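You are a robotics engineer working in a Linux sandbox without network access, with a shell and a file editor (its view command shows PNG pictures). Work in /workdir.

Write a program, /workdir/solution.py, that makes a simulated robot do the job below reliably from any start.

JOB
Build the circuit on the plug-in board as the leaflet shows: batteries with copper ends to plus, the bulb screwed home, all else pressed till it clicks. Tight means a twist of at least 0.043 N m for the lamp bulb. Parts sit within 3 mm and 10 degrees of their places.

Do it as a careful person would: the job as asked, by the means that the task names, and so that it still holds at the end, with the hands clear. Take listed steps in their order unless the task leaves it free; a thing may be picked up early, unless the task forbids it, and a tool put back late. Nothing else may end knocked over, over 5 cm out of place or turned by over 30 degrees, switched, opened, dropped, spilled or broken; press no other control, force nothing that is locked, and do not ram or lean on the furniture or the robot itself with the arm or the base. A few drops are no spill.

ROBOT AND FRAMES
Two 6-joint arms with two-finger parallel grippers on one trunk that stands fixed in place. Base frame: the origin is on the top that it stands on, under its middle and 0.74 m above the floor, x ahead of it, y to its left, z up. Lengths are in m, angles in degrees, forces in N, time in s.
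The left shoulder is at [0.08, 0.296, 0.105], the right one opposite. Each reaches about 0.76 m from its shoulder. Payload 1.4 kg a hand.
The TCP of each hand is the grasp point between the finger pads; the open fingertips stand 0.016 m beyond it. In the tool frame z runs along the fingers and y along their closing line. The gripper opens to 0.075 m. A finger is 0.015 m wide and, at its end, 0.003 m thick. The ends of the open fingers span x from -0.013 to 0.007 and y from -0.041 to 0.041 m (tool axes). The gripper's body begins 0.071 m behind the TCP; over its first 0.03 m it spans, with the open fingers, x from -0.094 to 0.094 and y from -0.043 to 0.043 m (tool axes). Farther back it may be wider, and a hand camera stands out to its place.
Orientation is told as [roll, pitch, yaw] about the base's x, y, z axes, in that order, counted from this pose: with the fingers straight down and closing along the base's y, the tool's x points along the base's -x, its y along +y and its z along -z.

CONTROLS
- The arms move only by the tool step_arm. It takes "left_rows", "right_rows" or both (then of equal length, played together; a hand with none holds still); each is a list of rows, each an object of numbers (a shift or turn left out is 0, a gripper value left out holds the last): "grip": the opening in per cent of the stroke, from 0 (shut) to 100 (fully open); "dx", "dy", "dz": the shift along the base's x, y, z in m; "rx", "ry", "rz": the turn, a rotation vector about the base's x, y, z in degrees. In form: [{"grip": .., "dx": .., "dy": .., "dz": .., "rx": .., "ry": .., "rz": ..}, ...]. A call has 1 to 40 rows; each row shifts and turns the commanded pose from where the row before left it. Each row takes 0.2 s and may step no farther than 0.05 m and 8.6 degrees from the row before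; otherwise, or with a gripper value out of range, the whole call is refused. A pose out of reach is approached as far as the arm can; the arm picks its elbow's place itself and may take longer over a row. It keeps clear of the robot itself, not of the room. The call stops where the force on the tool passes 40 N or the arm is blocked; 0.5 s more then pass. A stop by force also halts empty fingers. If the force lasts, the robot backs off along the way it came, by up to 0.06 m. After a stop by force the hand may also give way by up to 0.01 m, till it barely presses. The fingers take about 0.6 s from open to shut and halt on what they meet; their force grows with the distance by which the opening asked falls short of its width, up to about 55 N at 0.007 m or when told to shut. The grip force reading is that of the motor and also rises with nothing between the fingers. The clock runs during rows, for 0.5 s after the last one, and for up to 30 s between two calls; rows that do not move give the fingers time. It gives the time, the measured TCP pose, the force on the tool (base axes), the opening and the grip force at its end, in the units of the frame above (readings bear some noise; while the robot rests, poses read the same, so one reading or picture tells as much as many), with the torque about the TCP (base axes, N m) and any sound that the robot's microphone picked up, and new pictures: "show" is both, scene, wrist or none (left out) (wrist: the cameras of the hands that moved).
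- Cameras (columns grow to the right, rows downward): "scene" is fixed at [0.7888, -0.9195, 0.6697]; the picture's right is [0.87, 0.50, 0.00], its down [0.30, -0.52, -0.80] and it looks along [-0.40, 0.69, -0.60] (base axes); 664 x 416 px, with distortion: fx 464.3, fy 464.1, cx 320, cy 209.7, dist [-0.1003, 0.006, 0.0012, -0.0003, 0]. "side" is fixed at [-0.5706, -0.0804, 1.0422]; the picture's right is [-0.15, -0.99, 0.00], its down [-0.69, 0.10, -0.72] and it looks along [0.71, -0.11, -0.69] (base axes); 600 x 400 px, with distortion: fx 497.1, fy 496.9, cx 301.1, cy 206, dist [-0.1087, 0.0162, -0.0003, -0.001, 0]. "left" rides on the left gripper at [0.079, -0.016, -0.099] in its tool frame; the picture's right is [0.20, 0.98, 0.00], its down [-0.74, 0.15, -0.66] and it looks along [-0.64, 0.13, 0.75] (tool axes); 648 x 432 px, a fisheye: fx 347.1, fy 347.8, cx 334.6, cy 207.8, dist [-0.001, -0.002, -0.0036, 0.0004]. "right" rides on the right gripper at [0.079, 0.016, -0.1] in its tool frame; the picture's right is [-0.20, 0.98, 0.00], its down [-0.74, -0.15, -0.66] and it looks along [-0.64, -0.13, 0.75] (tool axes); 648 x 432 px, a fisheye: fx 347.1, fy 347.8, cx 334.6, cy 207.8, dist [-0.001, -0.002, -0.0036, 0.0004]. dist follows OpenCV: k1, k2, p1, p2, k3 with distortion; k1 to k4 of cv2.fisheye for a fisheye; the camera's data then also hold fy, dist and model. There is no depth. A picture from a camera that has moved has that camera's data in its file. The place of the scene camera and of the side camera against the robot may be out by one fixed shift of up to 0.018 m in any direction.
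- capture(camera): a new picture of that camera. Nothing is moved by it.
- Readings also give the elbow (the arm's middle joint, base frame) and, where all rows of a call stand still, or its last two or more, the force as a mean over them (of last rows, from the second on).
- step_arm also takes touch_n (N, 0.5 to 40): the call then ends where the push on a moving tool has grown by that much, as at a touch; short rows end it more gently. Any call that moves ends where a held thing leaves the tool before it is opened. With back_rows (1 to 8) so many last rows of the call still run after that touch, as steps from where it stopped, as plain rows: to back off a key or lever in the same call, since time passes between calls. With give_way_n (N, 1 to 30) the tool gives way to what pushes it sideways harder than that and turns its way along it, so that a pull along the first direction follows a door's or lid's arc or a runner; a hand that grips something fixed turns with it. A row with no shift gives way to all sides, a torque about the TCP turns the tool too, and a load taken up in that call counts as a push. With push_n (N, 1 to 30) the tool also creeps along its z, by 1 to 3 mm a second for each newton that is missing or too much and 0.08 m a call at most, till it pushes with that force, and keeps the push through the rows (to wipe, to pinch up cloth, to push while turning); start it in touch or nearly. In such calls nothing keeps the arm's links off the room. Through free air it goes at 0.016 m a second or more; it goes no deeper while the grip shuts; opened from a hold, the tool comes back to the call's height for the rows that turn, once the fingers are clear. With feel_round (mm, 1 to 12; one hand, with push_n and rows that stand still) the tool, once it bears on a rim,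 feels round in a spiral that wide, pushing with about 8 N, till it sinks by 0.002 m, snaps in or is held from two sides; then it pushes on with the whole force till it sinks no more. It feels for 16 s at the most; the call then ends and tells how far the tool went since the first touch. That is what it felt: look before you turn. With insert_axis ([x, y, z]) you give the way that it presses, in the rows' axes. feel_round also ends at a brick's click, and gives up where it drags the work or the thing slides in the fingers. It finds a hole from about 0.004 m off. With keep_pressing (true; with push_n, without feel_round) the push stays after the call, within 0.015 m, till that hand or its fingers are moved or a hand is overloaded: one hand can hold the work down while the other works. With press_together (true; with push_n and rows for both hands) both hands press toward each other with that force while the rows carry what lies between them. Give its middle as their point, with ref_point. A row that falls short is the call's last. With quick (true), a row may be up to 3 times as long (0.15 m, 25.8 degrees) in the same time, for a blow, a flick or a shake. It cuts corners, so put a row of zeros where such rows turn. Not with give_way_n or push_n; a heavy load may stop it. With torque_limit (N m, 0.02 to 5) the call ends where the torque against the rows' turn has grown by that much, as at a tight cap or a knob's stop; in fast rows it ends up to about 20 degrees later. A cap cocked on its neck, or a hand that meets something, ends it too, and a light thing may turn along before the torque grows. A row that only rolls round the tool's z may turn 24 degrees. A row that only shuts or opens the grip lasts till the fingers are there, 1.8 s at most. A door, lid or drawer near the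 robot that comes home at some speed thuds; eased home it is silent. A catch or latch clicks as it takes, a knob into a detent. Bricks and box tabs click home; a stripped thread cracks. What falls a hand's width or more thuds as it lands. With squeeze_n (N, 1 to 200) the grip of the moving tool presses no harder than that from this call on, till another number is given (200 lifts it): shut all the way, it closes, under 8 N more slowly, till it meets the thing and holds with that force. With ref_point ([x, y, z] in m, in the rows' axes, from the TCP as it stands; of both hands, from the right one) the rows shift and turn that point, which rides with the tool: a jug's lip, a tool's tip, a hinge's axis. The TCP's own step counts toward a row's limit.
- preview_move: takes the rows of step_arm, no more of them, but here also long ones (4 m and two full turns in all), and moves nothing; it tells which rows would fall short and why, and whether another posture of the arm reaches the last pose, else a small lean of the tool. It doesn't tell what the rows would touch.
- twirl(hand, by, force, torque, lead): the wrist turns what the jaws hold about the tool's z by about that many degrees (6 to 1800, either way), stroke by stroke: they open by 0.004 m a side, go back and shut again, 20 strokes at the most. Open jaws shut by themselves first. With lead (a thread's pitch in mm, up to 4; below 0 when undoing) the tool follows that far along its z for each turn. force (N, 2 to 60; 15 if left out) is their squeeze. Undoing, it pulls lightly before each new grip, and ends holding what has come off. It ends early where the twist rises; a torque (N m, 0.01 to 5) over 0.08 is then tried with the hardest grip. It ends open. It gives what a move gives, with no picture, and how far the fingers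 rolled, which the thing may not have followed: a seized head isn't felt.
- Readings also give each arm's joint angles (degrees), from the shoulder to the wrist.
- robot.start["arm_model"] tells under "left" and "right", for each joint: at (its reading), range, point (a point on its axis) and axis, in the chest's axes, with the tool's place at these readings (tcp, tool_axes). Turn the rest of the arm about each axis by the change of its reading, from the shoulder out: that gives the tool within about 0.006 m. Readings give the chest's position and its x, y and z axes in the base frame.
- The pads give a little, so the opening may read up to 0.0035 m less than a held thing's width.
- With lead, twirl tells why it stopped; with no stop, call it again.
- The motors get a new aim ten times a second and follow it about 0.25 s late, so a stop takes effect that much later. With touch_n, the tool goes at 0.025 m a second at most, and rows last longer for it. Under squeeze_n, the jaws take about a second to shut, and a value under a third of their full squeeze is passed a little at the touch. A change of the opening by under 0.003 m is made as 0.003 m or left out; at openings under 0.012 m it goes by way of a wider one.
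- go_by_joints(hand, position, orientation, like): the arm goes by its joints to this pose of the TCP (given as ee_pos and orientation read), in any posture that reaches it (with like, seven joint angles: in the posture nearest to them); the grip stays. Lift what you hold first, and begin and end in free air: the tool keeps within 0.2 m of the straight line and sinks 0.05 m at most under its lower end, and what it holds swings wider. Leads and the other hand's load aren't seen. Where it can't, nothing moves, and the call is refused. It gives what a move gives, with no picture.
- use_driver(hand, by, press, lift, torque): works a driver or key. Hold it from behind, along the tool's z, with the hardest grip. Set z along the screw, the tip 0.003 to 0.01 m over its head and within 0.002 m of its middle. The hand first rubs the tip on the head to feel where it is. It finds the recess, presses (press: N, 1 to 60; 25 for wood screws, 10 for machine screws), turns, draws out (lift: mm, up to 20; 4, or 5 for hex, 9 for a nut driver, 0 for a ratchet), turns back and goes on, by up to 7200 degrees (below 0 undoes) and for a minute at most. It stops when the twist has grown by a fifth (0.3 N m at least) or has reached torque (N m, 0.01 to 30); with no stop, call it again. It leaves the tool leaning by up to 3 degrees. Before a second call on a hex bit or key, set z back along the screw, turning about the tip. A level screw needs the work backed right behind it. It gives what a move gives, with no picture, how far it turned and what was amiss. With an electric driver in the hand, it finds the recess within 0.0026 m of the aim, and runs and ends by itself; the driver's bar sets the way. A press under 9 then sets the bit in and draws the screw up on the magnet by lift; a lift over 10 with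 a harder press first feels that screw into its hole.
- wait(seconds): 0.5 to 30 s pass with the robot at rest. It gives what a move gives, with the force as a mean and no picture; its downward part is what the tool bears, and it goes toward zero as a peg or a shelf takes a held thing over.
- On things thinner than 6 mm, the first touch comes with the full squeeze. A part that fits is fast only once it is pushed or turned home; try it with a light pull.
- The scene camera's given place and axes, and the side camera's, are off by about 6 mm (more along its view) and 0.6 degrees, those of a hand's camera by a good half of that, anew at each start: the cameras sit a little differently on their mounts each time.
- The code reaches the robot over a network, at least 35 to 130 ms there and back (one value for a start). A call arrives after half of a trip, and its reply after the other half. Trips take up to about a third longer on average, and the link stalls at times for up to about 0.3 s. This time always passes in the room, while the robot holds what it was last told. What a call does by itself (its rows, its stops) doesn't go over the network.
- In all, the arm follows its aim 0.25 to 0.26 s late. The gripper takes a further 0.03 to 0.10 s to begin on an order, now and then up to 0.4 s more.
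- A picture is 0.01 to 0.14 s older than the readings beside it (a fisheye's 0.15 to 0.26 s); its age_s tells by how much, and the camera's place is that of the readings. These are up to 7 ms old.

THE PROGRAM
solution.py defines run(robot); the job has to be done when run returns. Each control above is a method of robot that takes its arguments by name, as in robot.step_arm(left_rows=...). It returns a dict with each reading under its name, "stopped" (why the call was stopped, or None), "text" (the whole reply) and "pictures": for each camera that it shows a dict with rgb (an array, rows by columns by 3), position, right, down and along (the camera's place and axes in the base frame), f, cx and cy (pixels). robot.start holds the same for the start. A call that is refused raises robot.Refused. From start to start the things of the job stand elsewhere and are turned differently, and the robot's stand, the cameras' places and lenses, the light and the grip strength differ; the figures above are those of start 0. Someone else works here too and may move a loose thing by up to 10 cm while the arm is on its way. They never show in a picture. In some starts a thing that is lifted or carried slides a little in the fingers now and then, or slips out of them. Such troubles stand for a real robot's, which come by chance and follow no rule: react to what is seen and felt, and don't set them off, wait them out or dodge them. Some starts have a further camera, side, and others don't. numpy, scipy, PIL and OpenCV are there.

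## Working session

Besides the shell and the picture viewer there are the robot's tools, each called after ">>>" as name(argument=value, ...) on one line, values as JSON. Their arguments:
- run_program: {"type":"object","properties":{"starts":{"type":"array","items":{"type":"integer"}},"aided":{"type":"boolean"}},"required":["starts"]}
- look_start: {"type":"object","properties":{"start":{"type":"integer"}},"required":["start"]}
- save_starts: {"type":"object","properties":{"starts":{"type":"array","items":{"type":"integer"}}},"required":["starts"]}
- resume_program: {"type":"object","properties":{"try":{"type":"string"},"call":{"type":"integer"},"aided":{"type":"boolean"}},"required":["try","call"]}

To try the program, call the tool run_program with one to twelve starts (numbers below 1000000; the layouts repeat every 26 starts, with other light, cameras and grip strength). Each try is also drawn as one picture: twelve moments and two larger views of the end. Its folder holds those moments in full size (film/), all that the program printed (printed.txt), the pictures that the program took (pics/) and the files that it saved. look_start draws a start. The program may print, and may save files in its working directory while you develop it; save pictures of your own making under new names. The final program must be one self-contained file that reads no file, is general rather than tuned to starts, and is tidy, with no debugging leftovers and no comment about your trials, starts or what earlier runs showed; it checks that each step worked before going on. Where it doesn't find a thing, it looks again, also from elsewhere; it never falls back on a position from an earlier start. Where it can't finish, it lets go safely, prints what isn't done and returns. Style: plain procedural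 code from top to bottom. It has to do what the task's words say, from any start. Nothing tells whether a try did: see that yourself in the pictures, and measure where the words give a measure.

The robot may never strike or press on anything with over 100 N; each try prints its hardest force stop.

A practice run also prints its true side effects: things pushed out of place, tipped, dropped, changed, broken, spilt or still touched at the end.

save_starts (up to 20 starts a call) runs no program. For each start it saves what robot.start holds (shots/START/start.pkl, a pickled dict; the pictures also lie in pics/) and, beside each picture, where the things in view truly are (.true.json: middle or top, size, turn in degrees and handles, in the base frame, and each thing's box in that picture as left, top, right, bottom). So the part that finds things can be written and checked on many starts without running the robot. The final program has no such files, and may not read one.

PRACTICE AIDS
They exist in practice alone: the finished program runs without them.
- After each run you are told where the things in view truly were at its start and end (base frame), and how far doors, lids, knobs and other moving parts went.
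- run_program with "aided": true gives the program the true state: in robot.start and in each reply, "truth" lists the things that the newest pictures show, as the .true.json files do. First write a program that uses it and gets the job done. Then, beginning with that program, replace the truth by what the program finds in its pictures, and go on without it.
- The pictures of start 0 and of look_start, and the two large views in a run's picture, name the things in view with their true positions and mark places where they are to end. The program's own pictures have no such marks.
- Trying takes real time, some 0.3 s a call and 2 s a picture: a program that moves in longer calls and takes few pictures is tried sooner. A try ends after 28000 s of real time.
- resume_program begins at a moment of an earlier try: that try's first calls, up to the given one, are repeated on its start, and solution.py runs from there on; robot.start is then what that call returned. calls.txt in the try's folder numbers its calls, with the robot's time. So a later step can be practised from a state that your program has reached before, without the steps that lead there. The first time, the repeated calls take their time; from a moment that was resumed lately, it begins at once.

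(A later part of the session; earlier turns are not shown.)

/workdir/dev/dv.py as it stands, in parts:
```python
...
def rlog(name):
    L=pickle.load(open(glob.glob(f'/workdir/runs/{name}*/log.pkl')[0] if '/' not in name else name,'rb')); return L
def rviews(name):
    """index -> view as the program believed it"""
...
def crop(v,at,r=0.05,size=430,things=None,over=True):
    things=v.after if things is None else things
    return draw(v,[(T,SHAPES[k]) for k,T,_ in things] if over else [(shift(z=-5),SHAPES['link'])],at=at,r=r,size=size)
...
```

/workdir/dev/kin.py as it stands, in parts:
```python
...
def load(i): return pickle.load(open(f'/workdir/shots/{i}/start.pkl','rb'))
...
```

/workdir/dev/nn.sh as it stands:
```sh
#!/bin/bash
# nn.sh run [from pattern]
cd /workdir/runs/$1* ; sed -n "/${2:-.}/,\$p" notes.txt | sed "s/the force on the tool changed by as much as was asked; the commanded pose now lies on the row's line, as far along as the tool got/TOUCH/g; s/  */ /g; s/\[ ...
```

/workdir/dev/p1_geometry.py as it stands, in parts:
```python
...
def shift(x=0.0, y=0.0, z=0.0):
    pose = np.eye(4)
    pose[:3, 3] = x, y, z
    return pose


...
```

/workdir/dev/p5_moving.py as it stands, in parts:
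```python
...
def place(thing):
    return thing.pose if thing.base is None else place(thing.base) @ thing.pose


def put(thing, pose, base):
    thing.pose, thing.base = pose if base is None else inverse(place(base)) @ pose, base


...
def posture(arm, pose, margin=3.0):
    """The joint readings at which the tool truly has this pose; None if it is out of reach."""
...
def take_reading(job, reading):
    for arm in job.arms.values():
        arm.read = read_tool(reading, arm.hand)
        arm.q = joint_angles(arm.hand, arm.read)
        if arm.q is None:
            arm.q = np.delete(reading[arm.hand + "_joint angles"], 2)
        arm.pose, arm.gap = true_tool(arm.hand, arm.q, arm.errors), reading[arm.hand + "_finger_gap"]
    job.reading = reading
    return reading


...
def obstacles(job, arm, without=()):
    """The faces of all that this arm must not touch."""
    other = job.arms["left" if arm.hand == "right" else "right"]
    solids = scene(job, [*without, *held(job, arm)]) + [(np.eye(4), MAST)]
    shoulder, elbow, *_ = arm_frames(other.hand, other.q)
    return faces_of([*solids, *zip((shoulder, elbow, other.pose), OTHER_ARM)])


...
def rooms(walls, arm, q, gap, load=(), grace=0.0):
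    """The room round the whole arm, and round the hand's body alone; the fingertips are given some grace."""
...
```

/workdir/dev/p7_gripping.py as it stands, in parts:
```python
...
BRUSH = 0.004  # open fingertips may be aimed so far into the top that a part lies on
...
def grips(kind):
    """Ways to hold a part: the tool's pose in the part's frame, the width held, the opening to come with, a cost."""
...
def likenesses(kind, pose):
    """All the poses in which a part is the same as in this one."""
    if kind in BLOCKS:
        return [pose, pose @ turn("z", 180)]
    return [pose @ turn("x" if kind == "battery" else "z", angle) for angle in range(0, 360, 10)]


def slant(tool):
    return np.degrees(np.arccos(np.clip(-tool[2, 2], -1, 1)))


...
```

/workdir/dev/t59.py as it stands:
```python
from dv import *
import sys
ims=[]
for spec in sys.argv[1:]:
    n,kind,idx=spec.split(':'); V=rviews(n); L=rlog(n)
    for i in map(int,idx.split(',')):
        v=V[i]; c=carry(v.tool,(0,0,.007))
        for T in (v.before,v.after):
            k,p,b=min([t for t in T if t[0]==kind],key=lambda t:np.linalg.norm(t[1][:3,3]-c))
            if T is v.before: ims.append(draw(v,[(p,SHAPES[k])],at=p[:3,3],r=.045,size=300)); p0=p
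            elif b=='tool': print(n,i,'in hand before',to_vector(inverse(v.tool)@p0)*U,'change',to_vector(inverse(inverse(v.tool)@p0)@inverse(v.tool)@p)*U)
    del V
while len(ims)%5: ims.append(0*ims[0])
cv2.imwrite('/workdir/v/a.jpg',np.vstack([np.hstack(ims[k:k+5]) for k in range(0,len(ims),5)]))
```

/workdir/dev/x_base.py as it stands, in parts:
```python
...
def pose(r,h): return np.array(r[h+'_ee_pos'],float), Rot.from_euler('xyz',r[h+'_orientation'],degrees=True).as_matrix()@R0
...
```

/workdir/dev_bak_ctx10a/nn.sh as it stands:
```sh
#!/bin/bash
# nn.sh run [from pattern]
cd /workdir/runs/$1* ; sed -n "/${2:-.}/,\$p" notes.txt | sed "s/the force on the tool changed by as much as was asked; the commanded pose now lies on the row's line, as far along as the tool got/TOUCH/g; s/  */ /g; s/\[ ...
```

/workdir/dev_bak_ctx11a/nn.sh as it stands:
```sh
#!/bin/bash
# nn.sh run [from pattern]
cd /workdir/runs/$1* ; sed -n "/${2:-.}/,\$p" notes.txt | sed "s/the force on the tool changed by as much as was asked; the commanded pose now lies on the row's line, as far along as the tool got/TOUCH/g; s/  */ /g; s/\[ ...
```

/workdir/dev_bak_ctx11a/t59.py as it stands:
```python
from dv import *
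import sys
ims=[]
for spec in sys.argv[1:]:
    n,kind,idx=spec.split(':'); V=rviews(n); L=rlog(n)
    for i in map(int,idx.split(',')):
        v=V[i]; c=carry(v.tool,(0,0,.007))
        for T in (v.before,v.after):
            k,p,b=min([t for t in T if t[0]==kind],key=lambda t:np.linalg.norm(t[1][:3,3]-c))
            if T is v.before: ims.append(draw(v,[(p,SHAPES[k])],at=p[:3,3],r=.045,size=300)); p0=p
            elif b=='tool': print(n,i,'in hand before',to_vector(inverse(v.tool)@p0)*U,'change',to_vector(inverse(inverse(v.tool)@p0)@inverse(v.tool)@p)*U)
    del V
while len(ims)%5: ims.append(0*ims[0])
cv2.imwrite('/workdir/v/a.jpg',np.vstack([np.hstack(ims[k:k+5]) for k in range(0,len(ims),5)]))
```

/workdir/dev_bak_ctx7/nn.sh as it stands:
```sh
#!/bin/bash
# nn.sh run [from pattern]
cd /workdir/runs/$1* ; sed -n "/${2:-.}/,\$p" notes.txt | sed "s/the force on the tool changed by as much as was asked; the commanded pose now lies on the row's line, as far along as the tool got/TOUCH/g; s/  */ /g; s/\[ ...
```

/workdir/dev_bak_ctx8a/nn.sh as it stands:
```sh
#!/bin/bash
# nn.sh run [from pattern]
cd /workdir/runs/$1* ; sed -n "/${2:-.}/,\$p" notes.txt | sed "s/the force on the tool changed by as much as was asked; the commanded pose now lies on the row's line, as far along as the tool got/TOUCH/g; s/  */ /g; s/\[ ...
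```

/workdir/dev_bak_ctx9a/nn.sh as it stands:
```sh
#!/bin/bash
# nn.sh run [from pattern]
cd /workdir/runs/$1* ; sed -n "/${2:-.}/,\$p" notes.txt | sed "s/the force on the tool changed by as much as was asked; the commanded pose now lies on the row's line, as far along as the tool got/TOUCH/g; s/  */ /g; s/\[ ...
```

View /workdir/v/a.jpg

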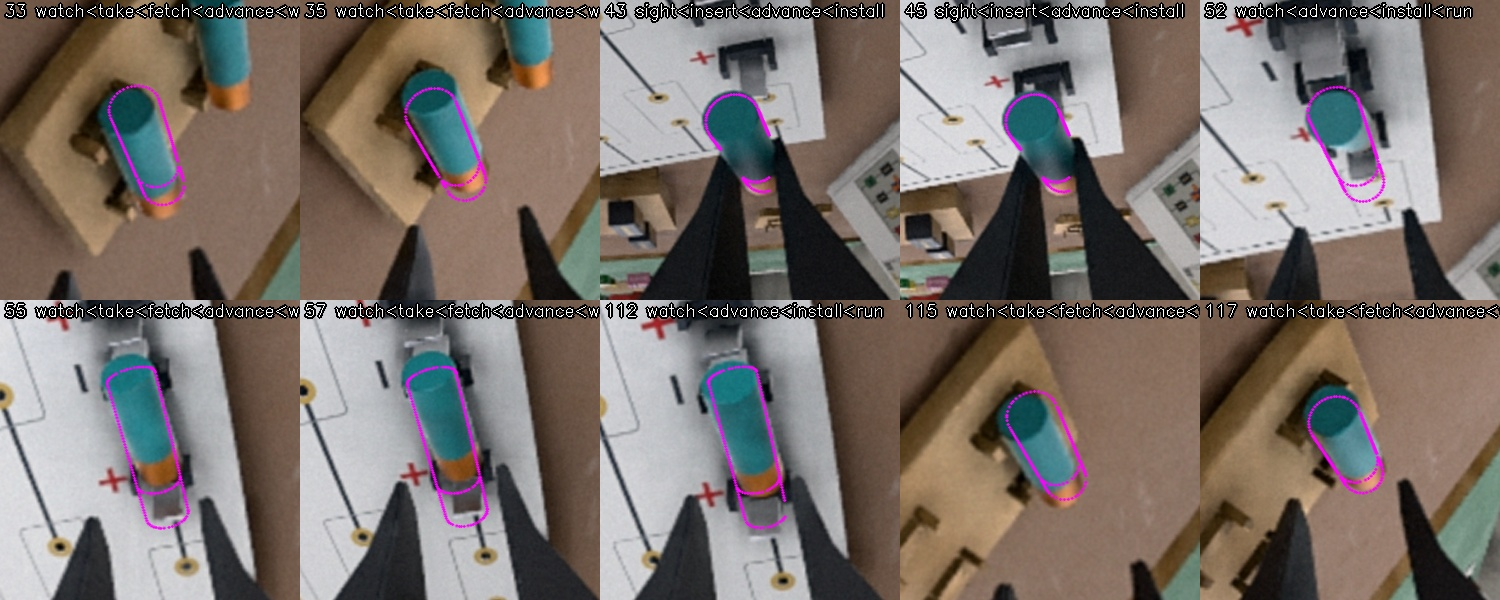

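```bash
cd /workdir/dev && ./nn.sh 034_start432 "checkpoint step9" 170 | grep -v "detect\|follow board" | head -120
```

```text
257 t336 checkpoint step9
259 t338 follow bulb holder [1.26 0.33 -0.52 -0.14 0.12 -0.27] 0.83 211 0.74 z -0.5
259 t338 learn bulb holder [647.39 577.9 -0.5 ] -139.97 share 0.83 211 col 0.74 [-0. 0.62 0.05 -0.2 -0.84 1.97]
262 t342 follow bulb holder [0.24 -0.39 0.72 -0.37 -0.64 -1.85] 0.61 384 0.65 z 0.41
262 t342 refit_part bulb [-1.02 -0.54 0.14 -0.01 -0.03 0.11] 0.66 61 0.68
264 t344 follow bulb holder [-0.89 0.27 0.23 0.34 -0.53 1.95] 0.61 423 0.55 z 0.63
264 t344 refit_part bulb [0.04 -0.34 0.22 0. -0.01 -0.01] 0.36 70 0.43
266 t348 take bulb gap 20.5 miss [3.9 -0. 3.64 -0. 0.66 0. ]
269 t354 refit_part bulb F [-0.6 0.33 -0.41 0. -0. -0. ] 0.22 68 0.01
269 t354 insert Trouble: the bulb isn't held as it should be
269 t354 advance Trouble: the bulb isn't held as it should be
274 t368 set_down bulb [443.67 505.85 10.73]
274 t368 advance False
276 t372 patches bulb wrist 6 [438. 515. 0.] [334. 811. 0.] [293. 719. 0.] [425. 364. 22.]
278 t373 patches bulb wrist 5 [436. 515. -0.] [448. 329. 22.] [325. 767. 0.] [273. 828. 0.]
280 t377 refit_part bulb [0.83 0.84 -0.07 -0.08 0.15 0.36] 0.4 57 0.86
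280 t377 refit_part bulb [2.31 0.48 -1.06 1.78 1.14 4.07] 1.0 59 0.98
280 t377 refit_part bulb [2.09 0.44 -0.64 1.2 0.66 3.45] 1.0 59 0.97
280 t377 refit_part bulb [1.4 0.22 -0.08 0.07 -0.05 1.27] 1.0 59 0.98
280 t377 refit_part bulb [0.69 -0.27 0.95 -1.33 -1.26 -1.09] 1.0 59 0.98
280 t377 refit_part bulb [1.1 1.85 0.14 -0.06 -0.11 0.3 ] 0.46 63 0.85
280 t377 refit_part bulb [2.13 0.15 0.63 -1.07 2.68 1.56] 0.28 57 0.48
280 t377 refit_part bulb [2.12 2.47 0.13 -0.09 0.17 -0.17] 0.08 59 0.49
280 t377 refit_part bulb [2.97 2.18 0.31 -0.09 0.15 -0.2 ] 0.14 59 0.49
280 t377 refit_part bulb [3.2 0.89 0.43 -0.3 0.05 0.39] 0.14 59 0.43
280 t377 refit_part bulb [4.88 5.67 0.09 0.62 -0.47 0.14] 0.23 62 0.69
280 t377 refit_part bulb [3.81 4.99 0.31 -0.19 0.43 0.11] 0.14 58 0.64
280 t377 refit_part bulb [4.04 4.92 0.17 0.07 -0.13 0.04] 0.16 63 0.65
280 t377 refit_part bulb [3.21 0.43 0.45 -0.48 0.01 0.1 ] 0.16 55 0.43
280 t377 refit_part bulb [3.46 5.15 0.5 0.99 1.04 2.56] 0.3 61 0.71
280 t377 refit_part bulb [2.23 2.49 0.24 0.29 0.3 0.05] 0.13 62 0.5
280 t377 refit_part bulb [3.18 1.81 0.38 -0.28 0.18 -0. ] 0.14 58 0.48
280 t377 identify bulb True [453.16 500.19 4.14] tilt 79.12 None
283 t384 refit_part bulb [-3.32 -2.12 -0.96 -0.59 -0.84 -1.23] 0.9 80 1.0
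285 t385 refit_part bulb [1.27 -1.49 -0.64 0.97 0.18 0.29] 0.91 87 0.98
288 t390 take bulb gap 18.2 miss [0.95 -0. -5.08 -0. 0.64 -0. ]
291 t398 refit_part bulb F [0.61 2.44 0.1 -0. 0.01 0. ] 0.18 71 0.08
291 t398 insert Trouble: the bulb isn't held as it should be
291 t398 advance Trouble: the bulb isn't held as it should be
296 t411 set_down bulb [442.74 506.05 3.23]
296 t411 advance False
298 t414 patches bulb wrist 7 [431. 518. 0.] [294. 722. 0.] [331. 817. 0.] [425. 363. 22.]
300 t416 patches bulb wrist 4 [429. 518. 0.] [446. 331. 22.] [263. 829. 0.] [396. 415. 22.]
302 t420 refit_part bulb [1.1 -2.27 0.2 -0.34 0.05 0.48] 0.31 55 0.88
302 t420 refit_part bulb [1.38 -0.07 0.01 0.39 0.04 2.19] 0.97 59 0.97
302 t420 refit_part bulb [0.88 0.43 0.13 0.2 0.14 1.17] 0.95 59 0.97
302 t420 refit_part bulb [0.6 0.31 0.18 0.06 -0.04 0.2 ] 0.95 60 0.97
302 t420 refit_part bulb [0.23 0.24 0.34 -0.23 -0.11 -1.1 ] 0.95 56 0.98
302 t420 refit_part bulb [0.99 1.67 -0.22 -0.17 -0.03 -0.93] 0.41 63 0.86
302 t420 refit_part bulb [0.62 1.68 -0.01 -0.17 -0.1 0.96] 0.53 62 0.85
302 t420 refit_part bulb [0.79 4.39 -0.14 0.83 0.1 1.32] 0.23 62 0.67
302 t420 refit_part bulb [0.73 4.22 -0.21 0.45 0.41 0.98] 0.24 63 0.64
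302 t420 refit_part bulb [1. 0.82 0.11 -0.06 0.11 -0.05] 0.13 62 0.42
302 t420 refit_part bulb [0.61 1.59 -0.03 -0. 0.15 0.31] 0.14 63 0.45
302 t420 refit_part bulb [0.5 0.68 0. -0.05 0.07 0.33] 0.12 64 0.41
302 t420 refit_part bulb [0.45 4.36 -0.07 0.48 1.76 2.73] 0.23 57 0.64
302 t420 refit_part bulb [0.78 0.33 0.11 -0.03 0.06 0.18] 0.1 63 0.42
302 t420 refit_part bulb [-0.17 2.04 -0.28 -0.2 0.05 -0.04] 0.11 63 0.45
302 t420 refit_part bulb [0.18 -0.43 0.1 0.14 0.1 -0.18] 0.17 59 0.43
302 t420 identify bulb True [443.33 502.4 2.78] tilt 74.78 None
305 t426 refit_part bulb [-2.89 -2.19 -1.47 -0.64 -0.8 -2.65] 0.96 79 1.0
307 t428 refit_part bulb [-0.29 -0.57 -0.34 -0.33 -0.65 -0.46] 0.85 88 0.98
310 t432 take bulb gap 18.5 miss [0.05 0. -5.31 -0. 0.55 0. ]
313 t439 refit_part bulb F [-0.06 1.39 -0.12 -0. 0. 0. ] 0.04 72 0.1
313 t439 insert Trouble: the bulb has slid in the fingers
313 t439 advance Trouble: the bulb has slid in the fingers
315 t443 refit_part bulb F [0.02 -0.34 -0.02 -0. 0. 0. ] 0.48 92 0.6
317 t445 refit_part bulb F [0.2 -0.3 0.14 0. 0. -0. ] 0.38 91 0.63
320 t449 move insert z 84.8 sl 34.5 n 2 F [0.1 0.5 3.6] T [0.01 0.05 0.02]
320 t449 insert bulb slant 34.5 [0.03 0.34 2.83 0.41 0.21 -0.44] F [0.1 0.5 3.6]
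321 t452 twist h 2.83 12 (0, True) Tz 0.03
326 t463 refit_part bulb [-0.3 -0.16 -0.45 0.07 -0.13 0.02] 0.16 58 0.14
328 t465 refit_part bulb [0.22 -0.12 -2.26 0.04 0.09 0. ] 0.15 66 0.1
328 t465 absent bulb True 0.0
328 t465 take Trouble: the bulb isn't where it was
328 t465 screw_home Trouble: the bulb isn't where it was
328 t465 advance Trouble: the bulb isn't where it was
330 t469 patches bulb wrist 2 [341. 223. 22.] [358. 201. 22.]
332 t471 patches bulb wrist 1 [420. 233. 22.]
332 t471 identify bulb False [624.98 606.2 12.63] tilt 1.56 bulb holder
334 t473 patches bulb wrist 2 [267. 252. 22.] [245. 325. 22.]
334 t473 identify bulb False [624.98 606.2 12.63] tilt 1.56 bulb holder
337 t478 patches bulb fixed 78 [364. 261. 22.] [393. 243. 39.] [440. 279. 42.] [294. 168. 22.]
339 t481 patches bulb wrist 2 [457. 259. 22.] [434. 293. 22.]
341 t485 refit_part bulb [2.63 1.52 -0.57 0.84 0.53 1.29] 0.25 61 0.98
341 t485 refit_part bulb [-3.42 -1.82 0.1 -0.08 -0.14 3.81] 0.3 56 1.0
343 t490 refit_part bulb [3.27 -5.47 -0.55 0.45 0.24 1.26] 0.47 43 1.0
343 t490 refit_part bulb [2.68 -5.56 -0.7 0.13 0.13 -0.89] 0.51 43 1.0
343 t490 identify bulb False [454.86 291.56 28.88] tilt 82.97 None
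345 t494 patches bulb wrist 3 [330. 327. 22.] [349. 275. 22.] [374. 304. 22.]
345 t494 identify bulb False [624.98 606.2 12.63] tilt 1.56 bulb holder
347 t496 patches bulb wrist 2 [392. 260. 22.] [425. 237. 22.]
347 t496 identify bulb False [624.98 606.2 12.63] tilt 1.56 bulb holder
349 t500 patches bulb wrist 3 [438. 246. 23.] [371. 309. 23.] [353. -377. 0.]
349 t500 identify bulb False [624.98 606.2 12.63] tilt 1.56 bulb holder
349 t500 patches bulb fixed 11 [435. -332. 0.] [403. -374. 0.] [392. -187. 0.] [-97. 707. 0.]
351 t506 patches bulb wrist 3 [501. -323. 0.] [569. -266. 0.] [545. -137. 0.]
351 t506 identify bulb False [624.98 606.2 12.63] tilt 1.56 bulb holder
353 t509 patches bulb wrist 1 [312. -111. 0.]
353 t509 identify bulb False [624.98 606.2 12.63] tilt 1.56 bulb holder
355 t513 patches bulb wrist 1 [364. -392. 0.]
355 t513 identify bulb False [624.98 606.2 12.63] tilt 1.56 bulb holder
357 t521 patches bulb wrist 14 [-84. 831. 0.] [-56. 807. 0.] [-471. 708. 0.] [212. 1015. 0.]
357 t521 identify bulb False [624.98 606.2 12.63] tilt 1.56 bulb holder
359 t528 patches bulb wrist 8 [440. 308. 23.] [395. 356. 23.] [358. 204. 22.] [340. 220. 22.]
361 t530 patches bulb wrist 5 [391. 217. 22.] [450. 255. 23.] [362. 294. 23.] [376. 258. 23.]
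361 t530 identify bulb False [624.98 606.2 12.63] tilt 1.56 bulb holder
363 t532 patches bulb wrist 4 [347. 284. 23.] [355. 206. 22.] [358. 253. 22.] [327. 330. 23.]
363 t532 identify bulb False [624.98 606.2 12.63] tilt 1.56 bulb holder
365 t536 patches bulb wrist 3 [337. 221. 22.] [362. 203. 22.] [431. 307. 23.]
367 t538 patches bulb wrist 14 [442. 306. 23.] [245. 284. 23.] [355. 208. 22.] [395. 367. 23.]
369 t540 patches bulb wrist 7 [433. 308. 23.] [321. 312. 23.] [357. 207. 22.] [105. 518. 0.]
369 t540 identify bulb False [624.98 606.2 12.63] tilt 1.56 bulb holder
371 t544 patches bulb wrist 2 [391. 259. 23.] [426. 236. 23.]
373 t545 patches bulb wrist 4 [463. 262. 23.] [318. 323. 23.] [334. 281. 23.] [348. 341. 23.]
373 t545 identify bulb False [624.98 606.2 12.63] tilt 1.56 bulb holder
375 t548 patches bulb wrist 5 [350. 276. 23.] [337. 328. 23.] [394. 219. 22.] [371. 301. 23.]
375 t548 identify bulb False [624.98 606.2 12.63] tilt 1.56 bulb holder
377 t552 patches bulb wrist 3 [404. 223. 22.] [35. -11. 0.] [-18. 18. 0.]
379 t554 patches bulb wrist 5 [393. 220. 22.] [322. 321. 23.] [351. 240. 22.] [341. 283. 23.]
```

```bash
cd /workdir/dev && ./nn.sh 034_start434 "checkpoint step0" 170 | grep -v "detect\|follow board" | head -50
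```

```text
28 t59 checkpoint step0
30 t65 follow battery holder [-5.36 0.28 -2.81 0.12 0.02 0.14] 0.82 198 0.74 z -3.07
30 t65 learn battery holder [774.04 -355.99 -3.07] -79.91 share 0.82 198 col 0.74 [0. 0.56 0.8 1.01 -1.69 -1.38]
33 t71 follow battery holder [-7.11 -8.83 2.38 1.12 -0.95 0.08] 0.78 317 0.85 z 0.06
33 t71 refit_part battery [-1.03 0.02 0.55 0.09 0.02 0.01] 0.8 92 0.87
35 t73 follow battery holder [-0.04 0.5 0.23 0.45 0.53 0.09] 0.65 352 0.78 z 0.3
35 t73 refit_part battery [-1.46 0.43 0.86 0.26 0.04 0.04] 0.75 109 0.77
38 t77 take battery gap 12.9 miss [0.33 -0. -0.86 -0. 0.18 -0. ]
41 t82 learn board [405.02 -156.71 0.45] -40.2 share 0.91 1238 col 0.89 [0. 0.57 0.83 1. -1.69 -1.38]
43 t87 refit_part battery F [-1.48 -0.31 -0.87 0. -0. -0.01] 0.44 68 0.35
43 t87 insert Trouble: the battery has slid in the fingers
43 t87 advance Trouble: the battery has slid in the fingers
45 t89 refit_part battery F [0.09 0.55 -0.15 0. -0.01 0.01] 0.67 70 0.33
47 t90 refit_part battery F [-0.16 -0.06 0.19 -0. 0. -0.01] 0.68 71 0.33
50 t94 move insert z 50.35 sl 6.29 n 2 F [0.4 0.6 0.5] T [-0.04 0. -0.02]
50 t94 insert battery slant 6.29 [0.41 0.83 6.81 0.42 -0.1 0.19] F [0.4 0.6 0.5]
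51 t94 ! play<move<w<press_home {'heard': 'snap'}
51 t95 move press_home z 39.95 sl 6.15 n 1 F [4.2 1.8 14.3] T [0.1 0.14 -0.01]
52 t96 press_home battery True [-0.43 -0.27 -0.5 ] turn [0.26 0.3 -0.11] F [1.4 1.8 0.9]
55 t99 refit_part battery [-0.16 0.15 1.34 -0.03 -0.05 -0.34] 0.55 99 0.92
55 t99 advance True
55 t99 install battery DONE
55 t99 checkpoint step1
55 t99 advance Trouble: the battery can't be gripped
55 t99 advance Trouble: the battery can't be gripped
55 t99 advance Trouble: the battery can't be gripped
55 t99 advance Trouble: the battery can't be gripped
55 t99 advance Trouble: the battery can't be gripped
55 t99 install Trouble: the battery can't be gripped
```

```bash
cd /workdir/dev && python t59.py 034_start432:bulb:262,264,269,285,291,307,313,315,317,326
```

```text
034_start432 269 in hand before [ 10.7809   0.      18.3715 160.2887 -21.1024 -65.3136] change [ 0.  0. -0.  0.  0. -0.]
034_start432 291 in hand before [ 16.5163   0.      23.7724 -94.5916 -94.5916  48.576 ] change [ 0.  0.  0. -0. -0. -0.]
034_start432 313 in hand before [ 17.4468   0.      23.985  -94.532  -94.532   48.637 ] change [  4.4955  -9.8242  -5.7728 -20.1176   0.0002  -0.002 ]
034_start432 315 in hand before [  16.432     4.4955   35.3345 -107.7078 -107.7111   33.2744] change [ 0. -0.  0. -0. -0. -0.]
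034_start432 317 in hand before [  16.432     4.4955   35.3345 -107.7078 -107.7111   33.2744] change [ 0. -0. -0. -0.  0. -0.]
```

View /workdir/v/a.jpg

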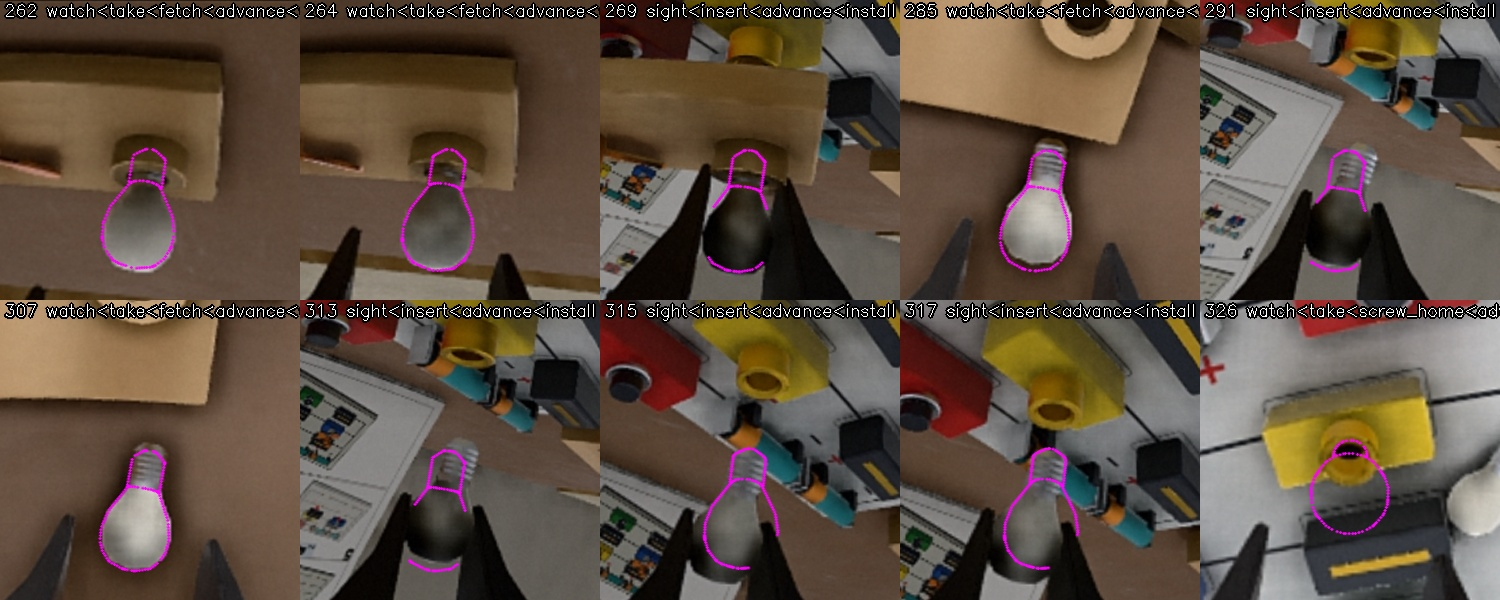

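```bash
cd /workdir/dev && cat t54.py; python t54.py 034_start432 262-269; grep -h "take bulb" ../runs/03[34]*/notes.txt | awk '{print $6}' | tr '\n' ' '; echo; for d in ../runs/03[34]*; do echo $d $(grep -m1 "take bulb" $d/notes.txt) $(grep -m1 "insert bulb" $d/notes.txt | cut -c1-90); done
```

```text
from dv import *
import sys
L=rlog(sys.argv[1]); np.set_printoptions(precision=1)
for a in sys.argv[2:]:
  lo,hi=map(int,a.split('-'))
  for i in range(lo-1,hi):
    n,st,kw,r,sn=L[i]
    if 'right_ee_pos' in r:
        rows=kw.get('right_rows',[]); d=np.array([sum(x.get(k,0) for x in rows) for k in ('dx','dy','dz','rx','ry','rz')])*[1e3,1e3,1e3,1,1,1]
        print(i+1,st.replace('w<','')[:28],'cmd',d,'pos',np.array(r['right_ee_pos'])*1e3,np.array(r['right_orientation']),'F',np.array(r['right_force']),'gap %.1f'%(r['right_finger_gap']*1e3),r['stopped'] or '')
263 play<move<take<fetch<advance cmd [0. 0. 0. 0. 0. 0.] pos [ 288.2 -254.6  479.3] [ -0.2 -70.   11.3] F [-0.2 -0.2  0.9] gap 74.9 
265 play<move<take<fetch<advance cmd [0. 0. 0. 0. 0. 0.] pos [ 288.2 -254.7  479.3] [ -0.2 -70.   11.3] F [ 0.7  1.  -0.5] gap 74.9 
266 play<take<fetch<advance<inst cmd [0. 0. 0. 0. 0. 0.] pos [ 288.2 -254.7  479.3] [ -0.2 -70.   11.3] F [-0.7  0.1 -0.2] gap 74.9 
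267 play<move<lift<fetch<advance cmd [0. 0. 0. 0. 0. 0.] pos [ 288.2 -254.7  479.3] [ -0.2 -70.   11.3] F [ 1.2 -0.1  0.6] gap 74.9 
268 play<move<travel<insert<adva cmd [0. 0. 0. 0. 0. 0.] pos [ 288.2 -254.7  479.3] [ -0.2 -70.   11.3] F [0.4 0.5 0.5] gap 74.9 
18.8 18.2 18.8 18.8 18.8 18.2 18.2 18.3 18.7 18.3 18.7 18.3 18.7 18.7 18.7 18.1 18.7 18.7 18.6 18.7 18.4 18.4 18.4 18.1 18.7 18.3 18.7 18.7 18.5 18.9 18.3 18.6 18.6 18.9 18.3 18.9 18.9 18.9 18.9 18.6 18.9 18.9 18.1 18.9 18.9 18.6 18.4 18.6 18.9 18.3 18.9 18.6 18.3 18.6 18.9 18.9 20.5 18.2 18.5 18.2 18.8 18.5 18.7 18.8 18.2 18.6 18.7 
../runs/033_start357 290 t407 take bulb gap 18.8 miss [ 0.76 0. -0.26 -0. 0.25 0. ] 298 t419 insert bulb slant 0.45 [-0.94 0.82 2.63 0.18 0. 0.17] F [4.1 2.5 1.7]
../runs/033_start362 369 t546 take bulb gap 18.3 miss [ 2.12 0. 2.13 -0. 0.38 -0. ] 377 t560 insert bulb slant 0.41 [ 0.82 0.12 6.04 0.58 0.01 -0.25] F [2.4 1.1 3.1]
../runs/033_start368 315 t456 take bulb gap 18.1 miss [ 0.43 -0. 0.86 0. 0.23 -0. ] 323 t472 insert bulb slant 10.26 [1.03 0.35 4.82 0.28 0.08 0.01] F [-3.4 0.6 1. ]
../runs/033_start386 264 t366 take bulb gap 18.1 miss [-0.15 0. 2.36 0. -0.47 -0. ] 278 t391 insert bulb slant 55.61 [-0.98 2.85 5.93 0.82 0.07 -0.14] F [ 0.4 -0.3 3.6]
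../runs/034_start418 373 t566 take bulb gap 18.3 miss [-1.33 -0. -0.03 0. -0.12 0. ] 381 t579 insert bulb slant 0.35 [ 0.61 -0.42 3.74 0.13 -0.13 -0.04] F [6. 1.4 2.8]
../runs/034_start419 286 t387 take bulb gap 18.6 miss [ 0.66 -0. 2.55 0. 0.52 -0. ] 294 t398 insert bulb slant 0.62 [ 1.6 0.51 2.22 0.13 -0.39 0.12] F [1.3 0.2 0.8]
../runs/034_start421 407 t572 take bulb gap 18.6 miss [-0.09 0. -2.36 0. -0.35 -0. ] 415 t585 insert bulb slant 0.75 [ 0.04 0.22 5.23 0.22 -0.34 -0.04] F [1.7 0.2 1.7]
../runs/034_start432 266 t348 take bulb gap 20.5 miss [ 3.9 -0. 3.64 -0. 0.66 0. ] 320 t449 insert bulb slant 34.5 [ 0.03 0.34 2.83 0.41 0.21 -0.44] F [0.1 0.5 3.6]
../runs/034_start434
../runs/034_start436 344 t468 take bulb gap 18.2 miss [-0.24 0. -3.06 -0. -0.31 0. ] 352 t479 insert bulb slant 1.12 [ 1.58 0.73 2.27 0.44 -0.41 0.04] F [2. 1.3 1.9]
```

```bash
cd /workdir/dev && cat > t54.py <<'E'
from dv import *
import sys
L=rlog(sys.argv[1]); np.set_printoptions(precision=1)
for a in sys.argv[2:]:
  lo,hi=map(int,a.split('-'))
  for i in range(lo-1,hi):
    n,st,kw,r,sn=L[i]
    h='left' if 'left_rows' in kw else 'right'
    if 'right_ee_pos' in r:
        rows=kw.get(h+'_rows',[]); d=np.array([sum(x.get(k,0) for x in rows) for k in ('dx','dy','dz','rx','ry','rz')])*[1e3,1e3,1e3,1,1,1]
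        print(i+1,st.replace('w<','')[:22],'cmd',d,'pos',np.array(r[h+'_ee_pos'])*1e3,np.array(r[h+'_orientation']),'F',np.array(r[h+'_force']),'gap %.1f'%(r[h+'_finger_gap']*1e3),'q',np.delete(r[h+'_joint angles'],2),r['stopped'] or '')
E
python t54.py 034_start432 261-268 285-289; python t54.py 033_start386 260-265;  python t54.py 034_start436 33-39
```

```text
261 play<move<travel<take< cmd [ 82.4  55.2 -53.9   4.7 -10.4   0. ] pos [583.6 586.1  83.9] [  3.2 -44.8  22.6] F [-2.2 -1.7 -0.5] gap 35.1 q [-28.6  44.8  60.6  29.7  88.9  -4.3] 
263 play<move<take<fetch<a cmd [ 18.3  11.5 -21.   -0.2   0.7  -2.1] pos [602.7 597.5  62.4] [  3.4 -44.5  20.2] F [-2.9 -2.9 -0.5] gap 35.1 q [-29.   52.4  51.7  31.4  87.2  -6.3] 
265 play<move<take<fetch<a cmd [ 16.8  11.2 -20.3  -0.7   0.5   1.7] pos [620.5 609.   42.4] [  2.3 -43.9  22.8] F [-3.2 -1.8 -0.7] gap 35.1 q [-29.1  62.3  37.4  36.5  87.9  -4.5] 
266 play<take<fetch<advanc cmd [0. 0. 0. 0. 0. 0.] pos [619.3 608.5  36.8] [  2.2 -43.1  22.8] F [3.6 1.5 1.3] gap 20.5 q [-29.1  62.9  37.1  37.   87.9  -4.6] 
267 play<move<lift<fetch<a cmd [ 0.5  0.1 34.8  0.5 -0.9  0. ] pos [618.7 608.1  68.2] [  2.4 -43.6  22.6] F [ 1.3 -0.2 -0.8] gap 20.5 q [-29.1  63.9  28.2  44.3  87.9  -4.7] 
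268 play<move<travel<inser cmd [-310.1 -365.4   30.5    0.5   -0.8  -36.9] pos [308.5 245.8 101.2] [  3.3 -43.9 -14.8] F [2.1 0.3 0.4] gap 20.5 q [ 14.3 -35.2 142.7  28.6  92.9  -0.4] 
286 play<move<take<fetch<a cmd [  6.3  -8.8 -21.1   0.4  -0.3  -0.1] pos [431.1 516.7  18. ] [  2.4  23.1 134. ] F [-2.  -0.1  3.7] gap 35.6 q [-44.5  39.8  82.5  60.5  66.9  88.4] 
287 play<move<slide<take<f cmd [ 0.4 -2.  -5.8  0.   0.1 -0.1] pos [431.1 516.5  17.6] [  2.   23.3 134. ] F [-0.6  2.5  5.9] gap 35.6 q [-44.6  39.4  83.4  59.6  66.7  88.5] 
288 play<take<fetch<advanc cmd [0. 0. 0. 0. 0. 0.] pos [433.6 518.4  17. ] [  1.3  23.6 133.8] F [-2.6  1.1  3.6] gap 18.2 q [-44.6  39.7  83.1  58.9  66.4  88.5] 
289 play<move<lift<fetch<a cmd [ 0.  -0.4 36.  -0.   0.   0. ] pos [431.1 512.5  38.8] [  3.1  23.6 134.3] F [1.  1.2 0.6] gap 18.2 q [-44.2  38.3  80.4  64.7  66.4  88.7] 
261 play<move<take<fetch<a cmd [ 13.7  11.2 -15.    0.6  -1.3   0.1] pos [588.7 594.7  69.5] [ -3.9 -46.6  27.2] F [-1.3 -1.8 -0.4] gap 35.1 q [-30.7  46.3  62.3  25.1  83.5  -2.5] 
263 play<move<take<fetch<a cmd [ 17.9  12.2 -24.5  -0.1  -0.2  -0.3] pos [606.2 607.9  45.2] [ -4.1 -47.2  27.4] F [-2.7 -0.6 -0.3] gap 35.1 q [-31.   52.9  56.2  23.9  83.3  -2.5] 
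264 play<take<fetch<advanc cmd [0. 0. 0. 0. 0. 0.] pos [607.6 609.   43.5] [ -4.3 -47.2  27.1] F [-1.5 -0.3  0.7] gap 18.1 q [-31.2  53.6  55.3  24.2  82.7  -2.8] 
265 play<move<lift<fetch<a cmd [-0.3 -0.4 36.  -0.   0.  -0. ] pos [606.  608.1  74. ] [ -4.4 -46.5  27.1] F [-0.7 -1.2 -0.5] gap 18.1 q [-31.2  53.5  48.1  32.2  82.7  -2.8] 
34 play<move<take<fetch<a cmd [ 25.7   2.3 -10.9   0.3  -0.3   0.6] pos [ 708.7 -391.    62.2] [ 57.1 -23.6 -66.8] F [-3.4 -0.4  0.2] gap 24.1 q [-16.   54.3  62.4   5.5  68.8  49.6] 
36 play<move<take<fetch<a cmd [ 31.4   9.1 -26.8  -0.2   1.    0.2] pos [ 740.5 -381.9   40.4] [ 56.9 -23.6 -66.6] F [-4.5  0.9  0. ] gap 24.1 q [-14.2  65.1  46.8  10.3  70.2  50.5] 
37 play<move<slide<take<f cmd [-0.4  0.  -5.  -0.1  0.8  0.1] pos [ 742.5 -381.9   40.5] [ 56.6 -23.6 -66.3] F [ 0.9 -0.7  0.8] gap 24.1 q [-14.2  66.2  44.3  11.9  70.2  50.2] 
38 play<take<fetch<advanc cmd [0. 0. 0. 0. 0. 0.] pos [ 742.2 -382.2   39.6] [ 56.2 -23.5 -66.2] F [-3.4 -0.5  0.8] gap 13.0 q [-14.2  66.3  44.   12.4  70.3  50.2] 
39 play<move<lift<fetch<a cmd [-0.3  0.1 36.   0.   0.   0. ] pos [ 739.6 -380.8   64.8] [ 55.1 -22.7 -65.7] F [-1.9  0.3 -1.2] gap 13.0 q [-14.1  65.8  38.4  19.9  70.4  50.2] 
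```

```bash
cd /workdir/dev && cat p1_geometry.py | sed -n 1,136p; cat t19.py; cat > t61.py <<'E'
from dv import *
import sys
job=SimpleNamespace(robot=None,**pickle.load(open(glob.glob('/workdir/runs/034_start434/cp_step1.pkl')[0],'rb')))
arm=job.arms['right']; part=[t for t in job.things if t.kind=='battery' and not t.home][0]
print(place(part)[:3,3],arm.errors[:8])
put(part, max(likenesses(part.kind, place(part)), key=lambda pose: round(pose[2, 2], 3)), part.base)
walls=obstacles(job,arm,[part]); out=[]
for g in grips('battery'):
    tool=place(part)@g.tool; q=posture(arm,tool,-3)
    if q is None: continue
    out.append((q[2],slant(tool),posture(arm,tool) is not None,posture(arm,shift(z=.012)@tool,0.) is not None,*(1e3*np.array(rooms(walls,arm,q,g.opening,grace=BRUSH))),g.width*1e3,*q))
np.set_printoptions(precision=1); out=np.array(out); print(len(out)); print(out[np.argsort(-out[:,4])][:14]); print(out[np.argsort(-out[:,0])][:8])
E
python t61.py
```

```text
"""Builds the plug-in circuit of the leaflet.

Every thing is modelled by convex solids.  Its pose is found by fitting the outlines of these solids to the
pictures.  The arm is calibrated on the board, and each grip and each insertion is aimed with the hand's camera.
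Poses are 4 x 4 matrices in the base frame; lengths are in m and angles in degrees unless a comment says otherwise.
"""
from contextlib import suppress
from itertools import chain, islice, product
from types import SimpleNamespace

import cv2
import numpy as np
from scipy.ndimage import distance_transform_edt
from scipy.optimize import least_squares
from scipy.spatial import ConvexHull
from scipy.spatial.transform import Rotation


class Trouble(Exception):
    """A step that can't be finished."""


# ---------------------------------------------------------------- poses

def shift(x=0.0, y=0.0, z=0.0):
    pose = np.eye(4)
    pose[:3, 3] = x, y, z
    return pose


def turn(axis, degrees):
    c, s = np.cos(np.radians(degrees)), np.sin(np.radians(degrees))
    i, j = {"x": (1, 2), "y": (2, 0), "z": (0, 1)}[axis]
    pose = np.eye(4)
    pose[i, i], pose[i, j], pose[j, i], pose[j, j] = c, -s, s, c
    return pose


def inverse(pose):
    out = np.eye(4)
    out[:3, :3] = pose[:3, :3].T
    out[:3, 3] = -pose[:3, :3].T @ pose[:3, 3]
    return out


def carry(pose, points):
    return np.asarray(points, float) @ pose[:3, :3].T + pose[:3, 3]


def from_vector(vector):
    """The pose of a shift (m) and a rotation vector (rad)."""
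    pose = shift(*vector[:3])
    pose[:3, :3] = cv2.Rodrigues(np.array(vector[3:6], float))[0]
    return pose


def to_vector(pose):
    return np.r_[pose[:3, 3], Rotation.from_matrix(pose[:3, :3]).as_rotvec()]


def difference(start, end):
    """Shift and rotation vector from one pose to another, in the base's axes."""
    return np.r_[end[:3, 3] - start[:3, 3], Rotation.from_matrix(end[:3, :3] @ start[:3, :3].T).as_rotvec()]


def nudged(pose, step):
    """The pose after a step as given by difference()."""
    out = from_vector(np.r_[0, 0, 0, step[3:]]) @ pose
    out[:3, 3] = pose[:3, 3] + step[:3]
    return out


def apart(a, b):
    """Distance and angle between two poses."""
    step = difference(a, b)
    return np.linalg.norm(step[:3]), np.degrees(np.linalg.norm(step[3:]))


def heading(pose):
    return np.degrees(np.arctan2(pose[1, 0], pose[0, 0]))


def spread(x, y, z, about_x, about_y, about_z):
    """Standard deviations of a pose, from mm and degrees."""
    return np.r_[np.array([x, y, z]) / 1000, np.radians([about_x, about_y, about_z])]


# ---------------------------------------------------------------- the arm

SIDE = {"left": 1.0, "right": -1.0}
JOINT_LOW = np.array([-148.0, -88, 2, -88, 2, -118])
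JOINT_HIGH = np.array([173.0, 118, 175, 88, 178, 118])
UPPER_ARM, FOREARM, WRIST, WRIST_TO_TCP = 0.264, (0.245, 0.06), 0.074, (0.044, 0.0, 0.1663)
FINGERS_DOWN = turn("y", 180)
STROKE = 0.075


def arm_foot(hand):
    return np.array([0.06, 0.3 * SIDE[hand], 0.105])


def arm_frames(hand, q):
    """Frames of the shoulder, the elbow, the forearm's end, the wrist and the TCP."""
    s = -SIDE[hand]
    shoulder = shift(*arm_foot(hand)) @ turn("z", s * q[0]) @ shift(0.02) @ turn("y", q[1])
    elbow = shoulder @ shift(z=UPPER_ARM) @ turn("y", q[2] - 90)
    forearm = elbow @ shift(FOREARM[0], 0, FOREARM[1]) @ turn("y", q[3])
    wrist = forearm @ shift(WRIST) @ turn("z", s * (90 - q[4]))
    return shoulder, elbow, forearm, wrist, wrist @ turn("x", s * q[5]) @ turn("y", 90) @ shift(*WRIST_TO_TCP)


def tool_pose(hand, q):
    return arm_frames(hand, q)[-1]


def joint_angles(hand, pose):
    """The joint angles that give this pose with the elbow up; None if it lies too far."""
    s = -SIDE[hand]
    wrist = carry(pose, -np.array(WRIST_TO_TCP)) - arm_foot(hand)
    bearing = np.degrees(np.arctan2(wrist[1], wrist[0]))
    local = turn("z", -bearing) @ pose
    pitch = np.degrees(np.arctan2(-local[2, 2], local[0, 2]))
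    swing = np.degrees(np.arcsin(np.clip(local[1, 2], -1, 1)))
    rest = turn("z", -swing) @ turn("y", -pitch) @ local
    roll = np.degrees(np.arctan2(rest[2, 1], rest[1, 1]))
    out = np.hypot(wrist[0], wrist[1]) - 0.02 - WRIST * np.cos(np.radians(pitch))
    up = wrist[2] + WRIST * np.sin(np.radians(pitch))
    forearm = np.hypot(*FOREARM)
    cosine = (out * out + up * up - UPPER_ARM ** 2 - forearm ** 2) / (2 * UPPER_ARM * forearm)
    if abs(cosine) > 1:
        return None
    bend = np.arccos(cosine)
    lift = np.degrees(np.arctan2(out, up) - np.arctan2(forearm * np.sin(bend), UPPER_ARM + forearm * cosine))
    elbow = np.degrees(bend + np.arctan2(FOREARM[1], FOREARM[0]))
    return np.array([s * bearing, lift, elbow, pitch - lift - elbow + 90, 90 - s * swing, s * roll])

from t12 import *
class R: pass
def fake(i):
    r=R(); r.start=load(i); job=new_job(r); TP=true_poses(i); job.board=new_thing(job,'board',TP['board'])
    arm=job.arms['left' if TP['board'][1,3]>0 else 'right']
    for a in job.arms.values(): a.q=raised_posture(a); a.pose=tool_pose(a.hand,a.q)
    new_thing(job,'leaflet',TP['leaflet'] if 'leaflet' in TP else TP['board']@shift(0,.26))
    for k in SEATS:
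        if SEATS[k]:
            h=new_thing(job,k,TP[k])
            for (o,_),(p,*_) in zip(stocked(k)[1:],SEATS[k]): new_thing(job,p,o,h)
    return job,arm
G=[('battery',-12,69,33.4),('battery',-74,69,33.4),('switch',68,69,22),('lamp',48,23,22),('link',-48,23,22),('link',48,-23,22),('motor',-48,-23,22),('buzzer',48,-69,22),('link',-48,-69,22),('bulb',48,23,48),('propeller',-48,-23,69)]
if __name__=='__main__':
  for i in range(int(sys.argv[1]),26,2):
    job,arm=fake(i); s='%2d'%i; t0=time.time()
    for k,*g in G:
        g=job.board.pose@shift(*np.array(g)/1e3); goals=likenesses(k,g)
        o=[(b,p) for p in job.things if p.kind==k and not p.home and (b:=plan_grip(job,arm,p,goals))]
        if not o: s+=' %s NONE '%k[:3]; continue
        b,p=min(o,key=lambda x:x[0].cost); w=obstacles(job,arm,[p]); st=plan_setting(w,arm,b.tool,b.opening,goals)
        s+=' %s %2.0f/%2.0f%s'%(k[:3],slant(place(p)@b.tool),slant(st.goal@b.tool),'L' if b.width>.04 else ' ')
        if k=='battery' or b.berth<.012: s+='b%2.0f c%3.0f'%(b.berth*1e3,b.cost)
        put(p,st.goal,job.board); p.home=True
    print(s,'%.0fs'%(time.time()-t0),flush=True)
[ 0.7939 -0.3531  0.0218] [ 0.0001  0.5733  0.827   1.0001 -1.6874 -1.3778 -0.0055 -0.01  ]
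118
[[ 40.3  57.1   1.    1.    0.5  11.6  13.5  -1.3  70.8  40.3   9.8  87.6 -94. ]
 [ 40.3  56.9   1.    1.    0.4  13.9  13.5  -2.9  70.5  40.3  10.8  81.3 -94.9]
 [ 50.5  61.9   1.    1.    0.4   4.2  13.5  -3.   67.6  50.5  -1.5  80.7 -94. ]
 [ 38.8  57.5   1.    1.    0.4   8.3  13.5   0.2  72.   38.8   9.8  93.8 -93.2]
 [ 38.   57.5   1.    1.    0.4   8.3  13.5  -0.3  72.4  38.   10.2  93.4 -93.4]
 [ 50.2  62.    1.    1.    0.3   2.3  13.5  -1.5  68.1  50.2  -2.2  87.  -93.2]
 [ 33.8  58.1   1.    1.    0.2   3.7  13.5   0.6  75.   33.8  11.5  99.2 -92.9]
 [ 34.6  58.1   1.    1.    0.2   5.9  13.5   1.1  74.6  34.6  11.1  99.6 -92.7]
 [ 27.3  59.1   0.    0.    0.2   2.4  13.5   2.   78.7  27.3  14.  105.3 -92.2]
 [ 28.3  59.1   0.    1.    0.2   2.4  13.5   2.5  78.2  28.3  13.6 105.7 -92. ]
 [ 23.6  55.9   0.    0.    0.1  22.1  13.5  -3.7  77.   23.6  22.8 106.   83.5]
 [ 32.2  58.1   1.    1.   -0.   18.   13.5  -7.9  74.5  32.2  13.2  92.   82.5]
 [ 49.5  62.    1.    1.   -0.1   2.2  13.5  -2.   68.4  49.5  -1.9  86.6 -93.5]
 [ 48.1  62.4   1.    1.   -0.1  -0.1  13.5  -0.4  69.5  48.1  -1.9  92.9 -92.7]]
[[ 51.7  65.9   1.    1.   -2.4   8.2  13.5  -2.5  67.5  51.7  -5.3 111.   86. ]
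 [ 51.3  64.7   1.    1.   -4.5   8.5  13.5  -4.1  67.4  51.3  -4.6 104.6  85.4]
 [ 51.   65.9   1.    1.   -4.9   8.2  13.5  -3.   67.8  51.   -5.1 110.5  85.7]
 [ 50.9  67.2   1.    1.   -0.5   7.6  13.5  -1.   68.1  50.9  -5.4 117.3  86.5]
 [ 50.5  64.7   1.    1.   -4.6   8.5  13.5  -4.6  67.8  50.5  -4.3 104.2  85.2]
 [ 50.5  61.9   1.    1.    0.4   4.2  13.5  -3.   67.6  50.5  -1.5  80.7 -94. ]
 [ 50.3  67.2   1.    1.   -2.4   7.6  13.5  -1.5  68.4  50.3  -5.3 116.9  86.3]
 [ 50.3  65.9   1.    1.   -5.1   8.2  13.5  -3.5  68.2  50.3  -4.8 110.1  85.5]]
```

```bash
cd /workdir/dev && cat > t62.py <<'E'
from dv import *
import sys
ims=[]
for n,i in (('034_start436',35),('034_start436',117),('034_start434',35)):
    V=rviews(n); v=V[i]; H=[T for k,T,b in v.after if k=='battery holder'][0]
    ims.append(crop(v,H[:3,3]+(0,0,.015),r=.07,size=500))
cv2.imwrite('/workdir/v/a.jpg',np.hstack(ims))
E
python t62.py; sed -n 1,120p p4_finding.py | grep -n "def " ; grep -h "take " ../runs/03[34]*/notes.txt | grep gap | awk '{k=$4; g=$6; if(!(k in lo)||g<lo[k])lo[k]=g; if(g>hi[k])hi[k]=g; n[k]++} END{for(k in n)print k,n[k],lo[k],hi[k]}'
```

```text
10:def likeness(tones, colour):
22:def scattered(points, count):
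30:def probes(members):
47:def candidates(view, members, count, near=None, within=0.15):
80:def aligned(view, pose, members, others=(), span=30):
94:def covered(view, group, others):
106:def colour_match(view, pose, members, others=()):
114:def see_through(view, group, others):
battery 34 12.6 13.3
switch 15 21.0 21.3
motor 11 21.0 21.3
propeller 9 13.4 14.0
bulb 67 18.1 20.5
link 39 21.0 21.3
lamp 16 21.0 21.3
buzzer 10 21.0 21.2
```

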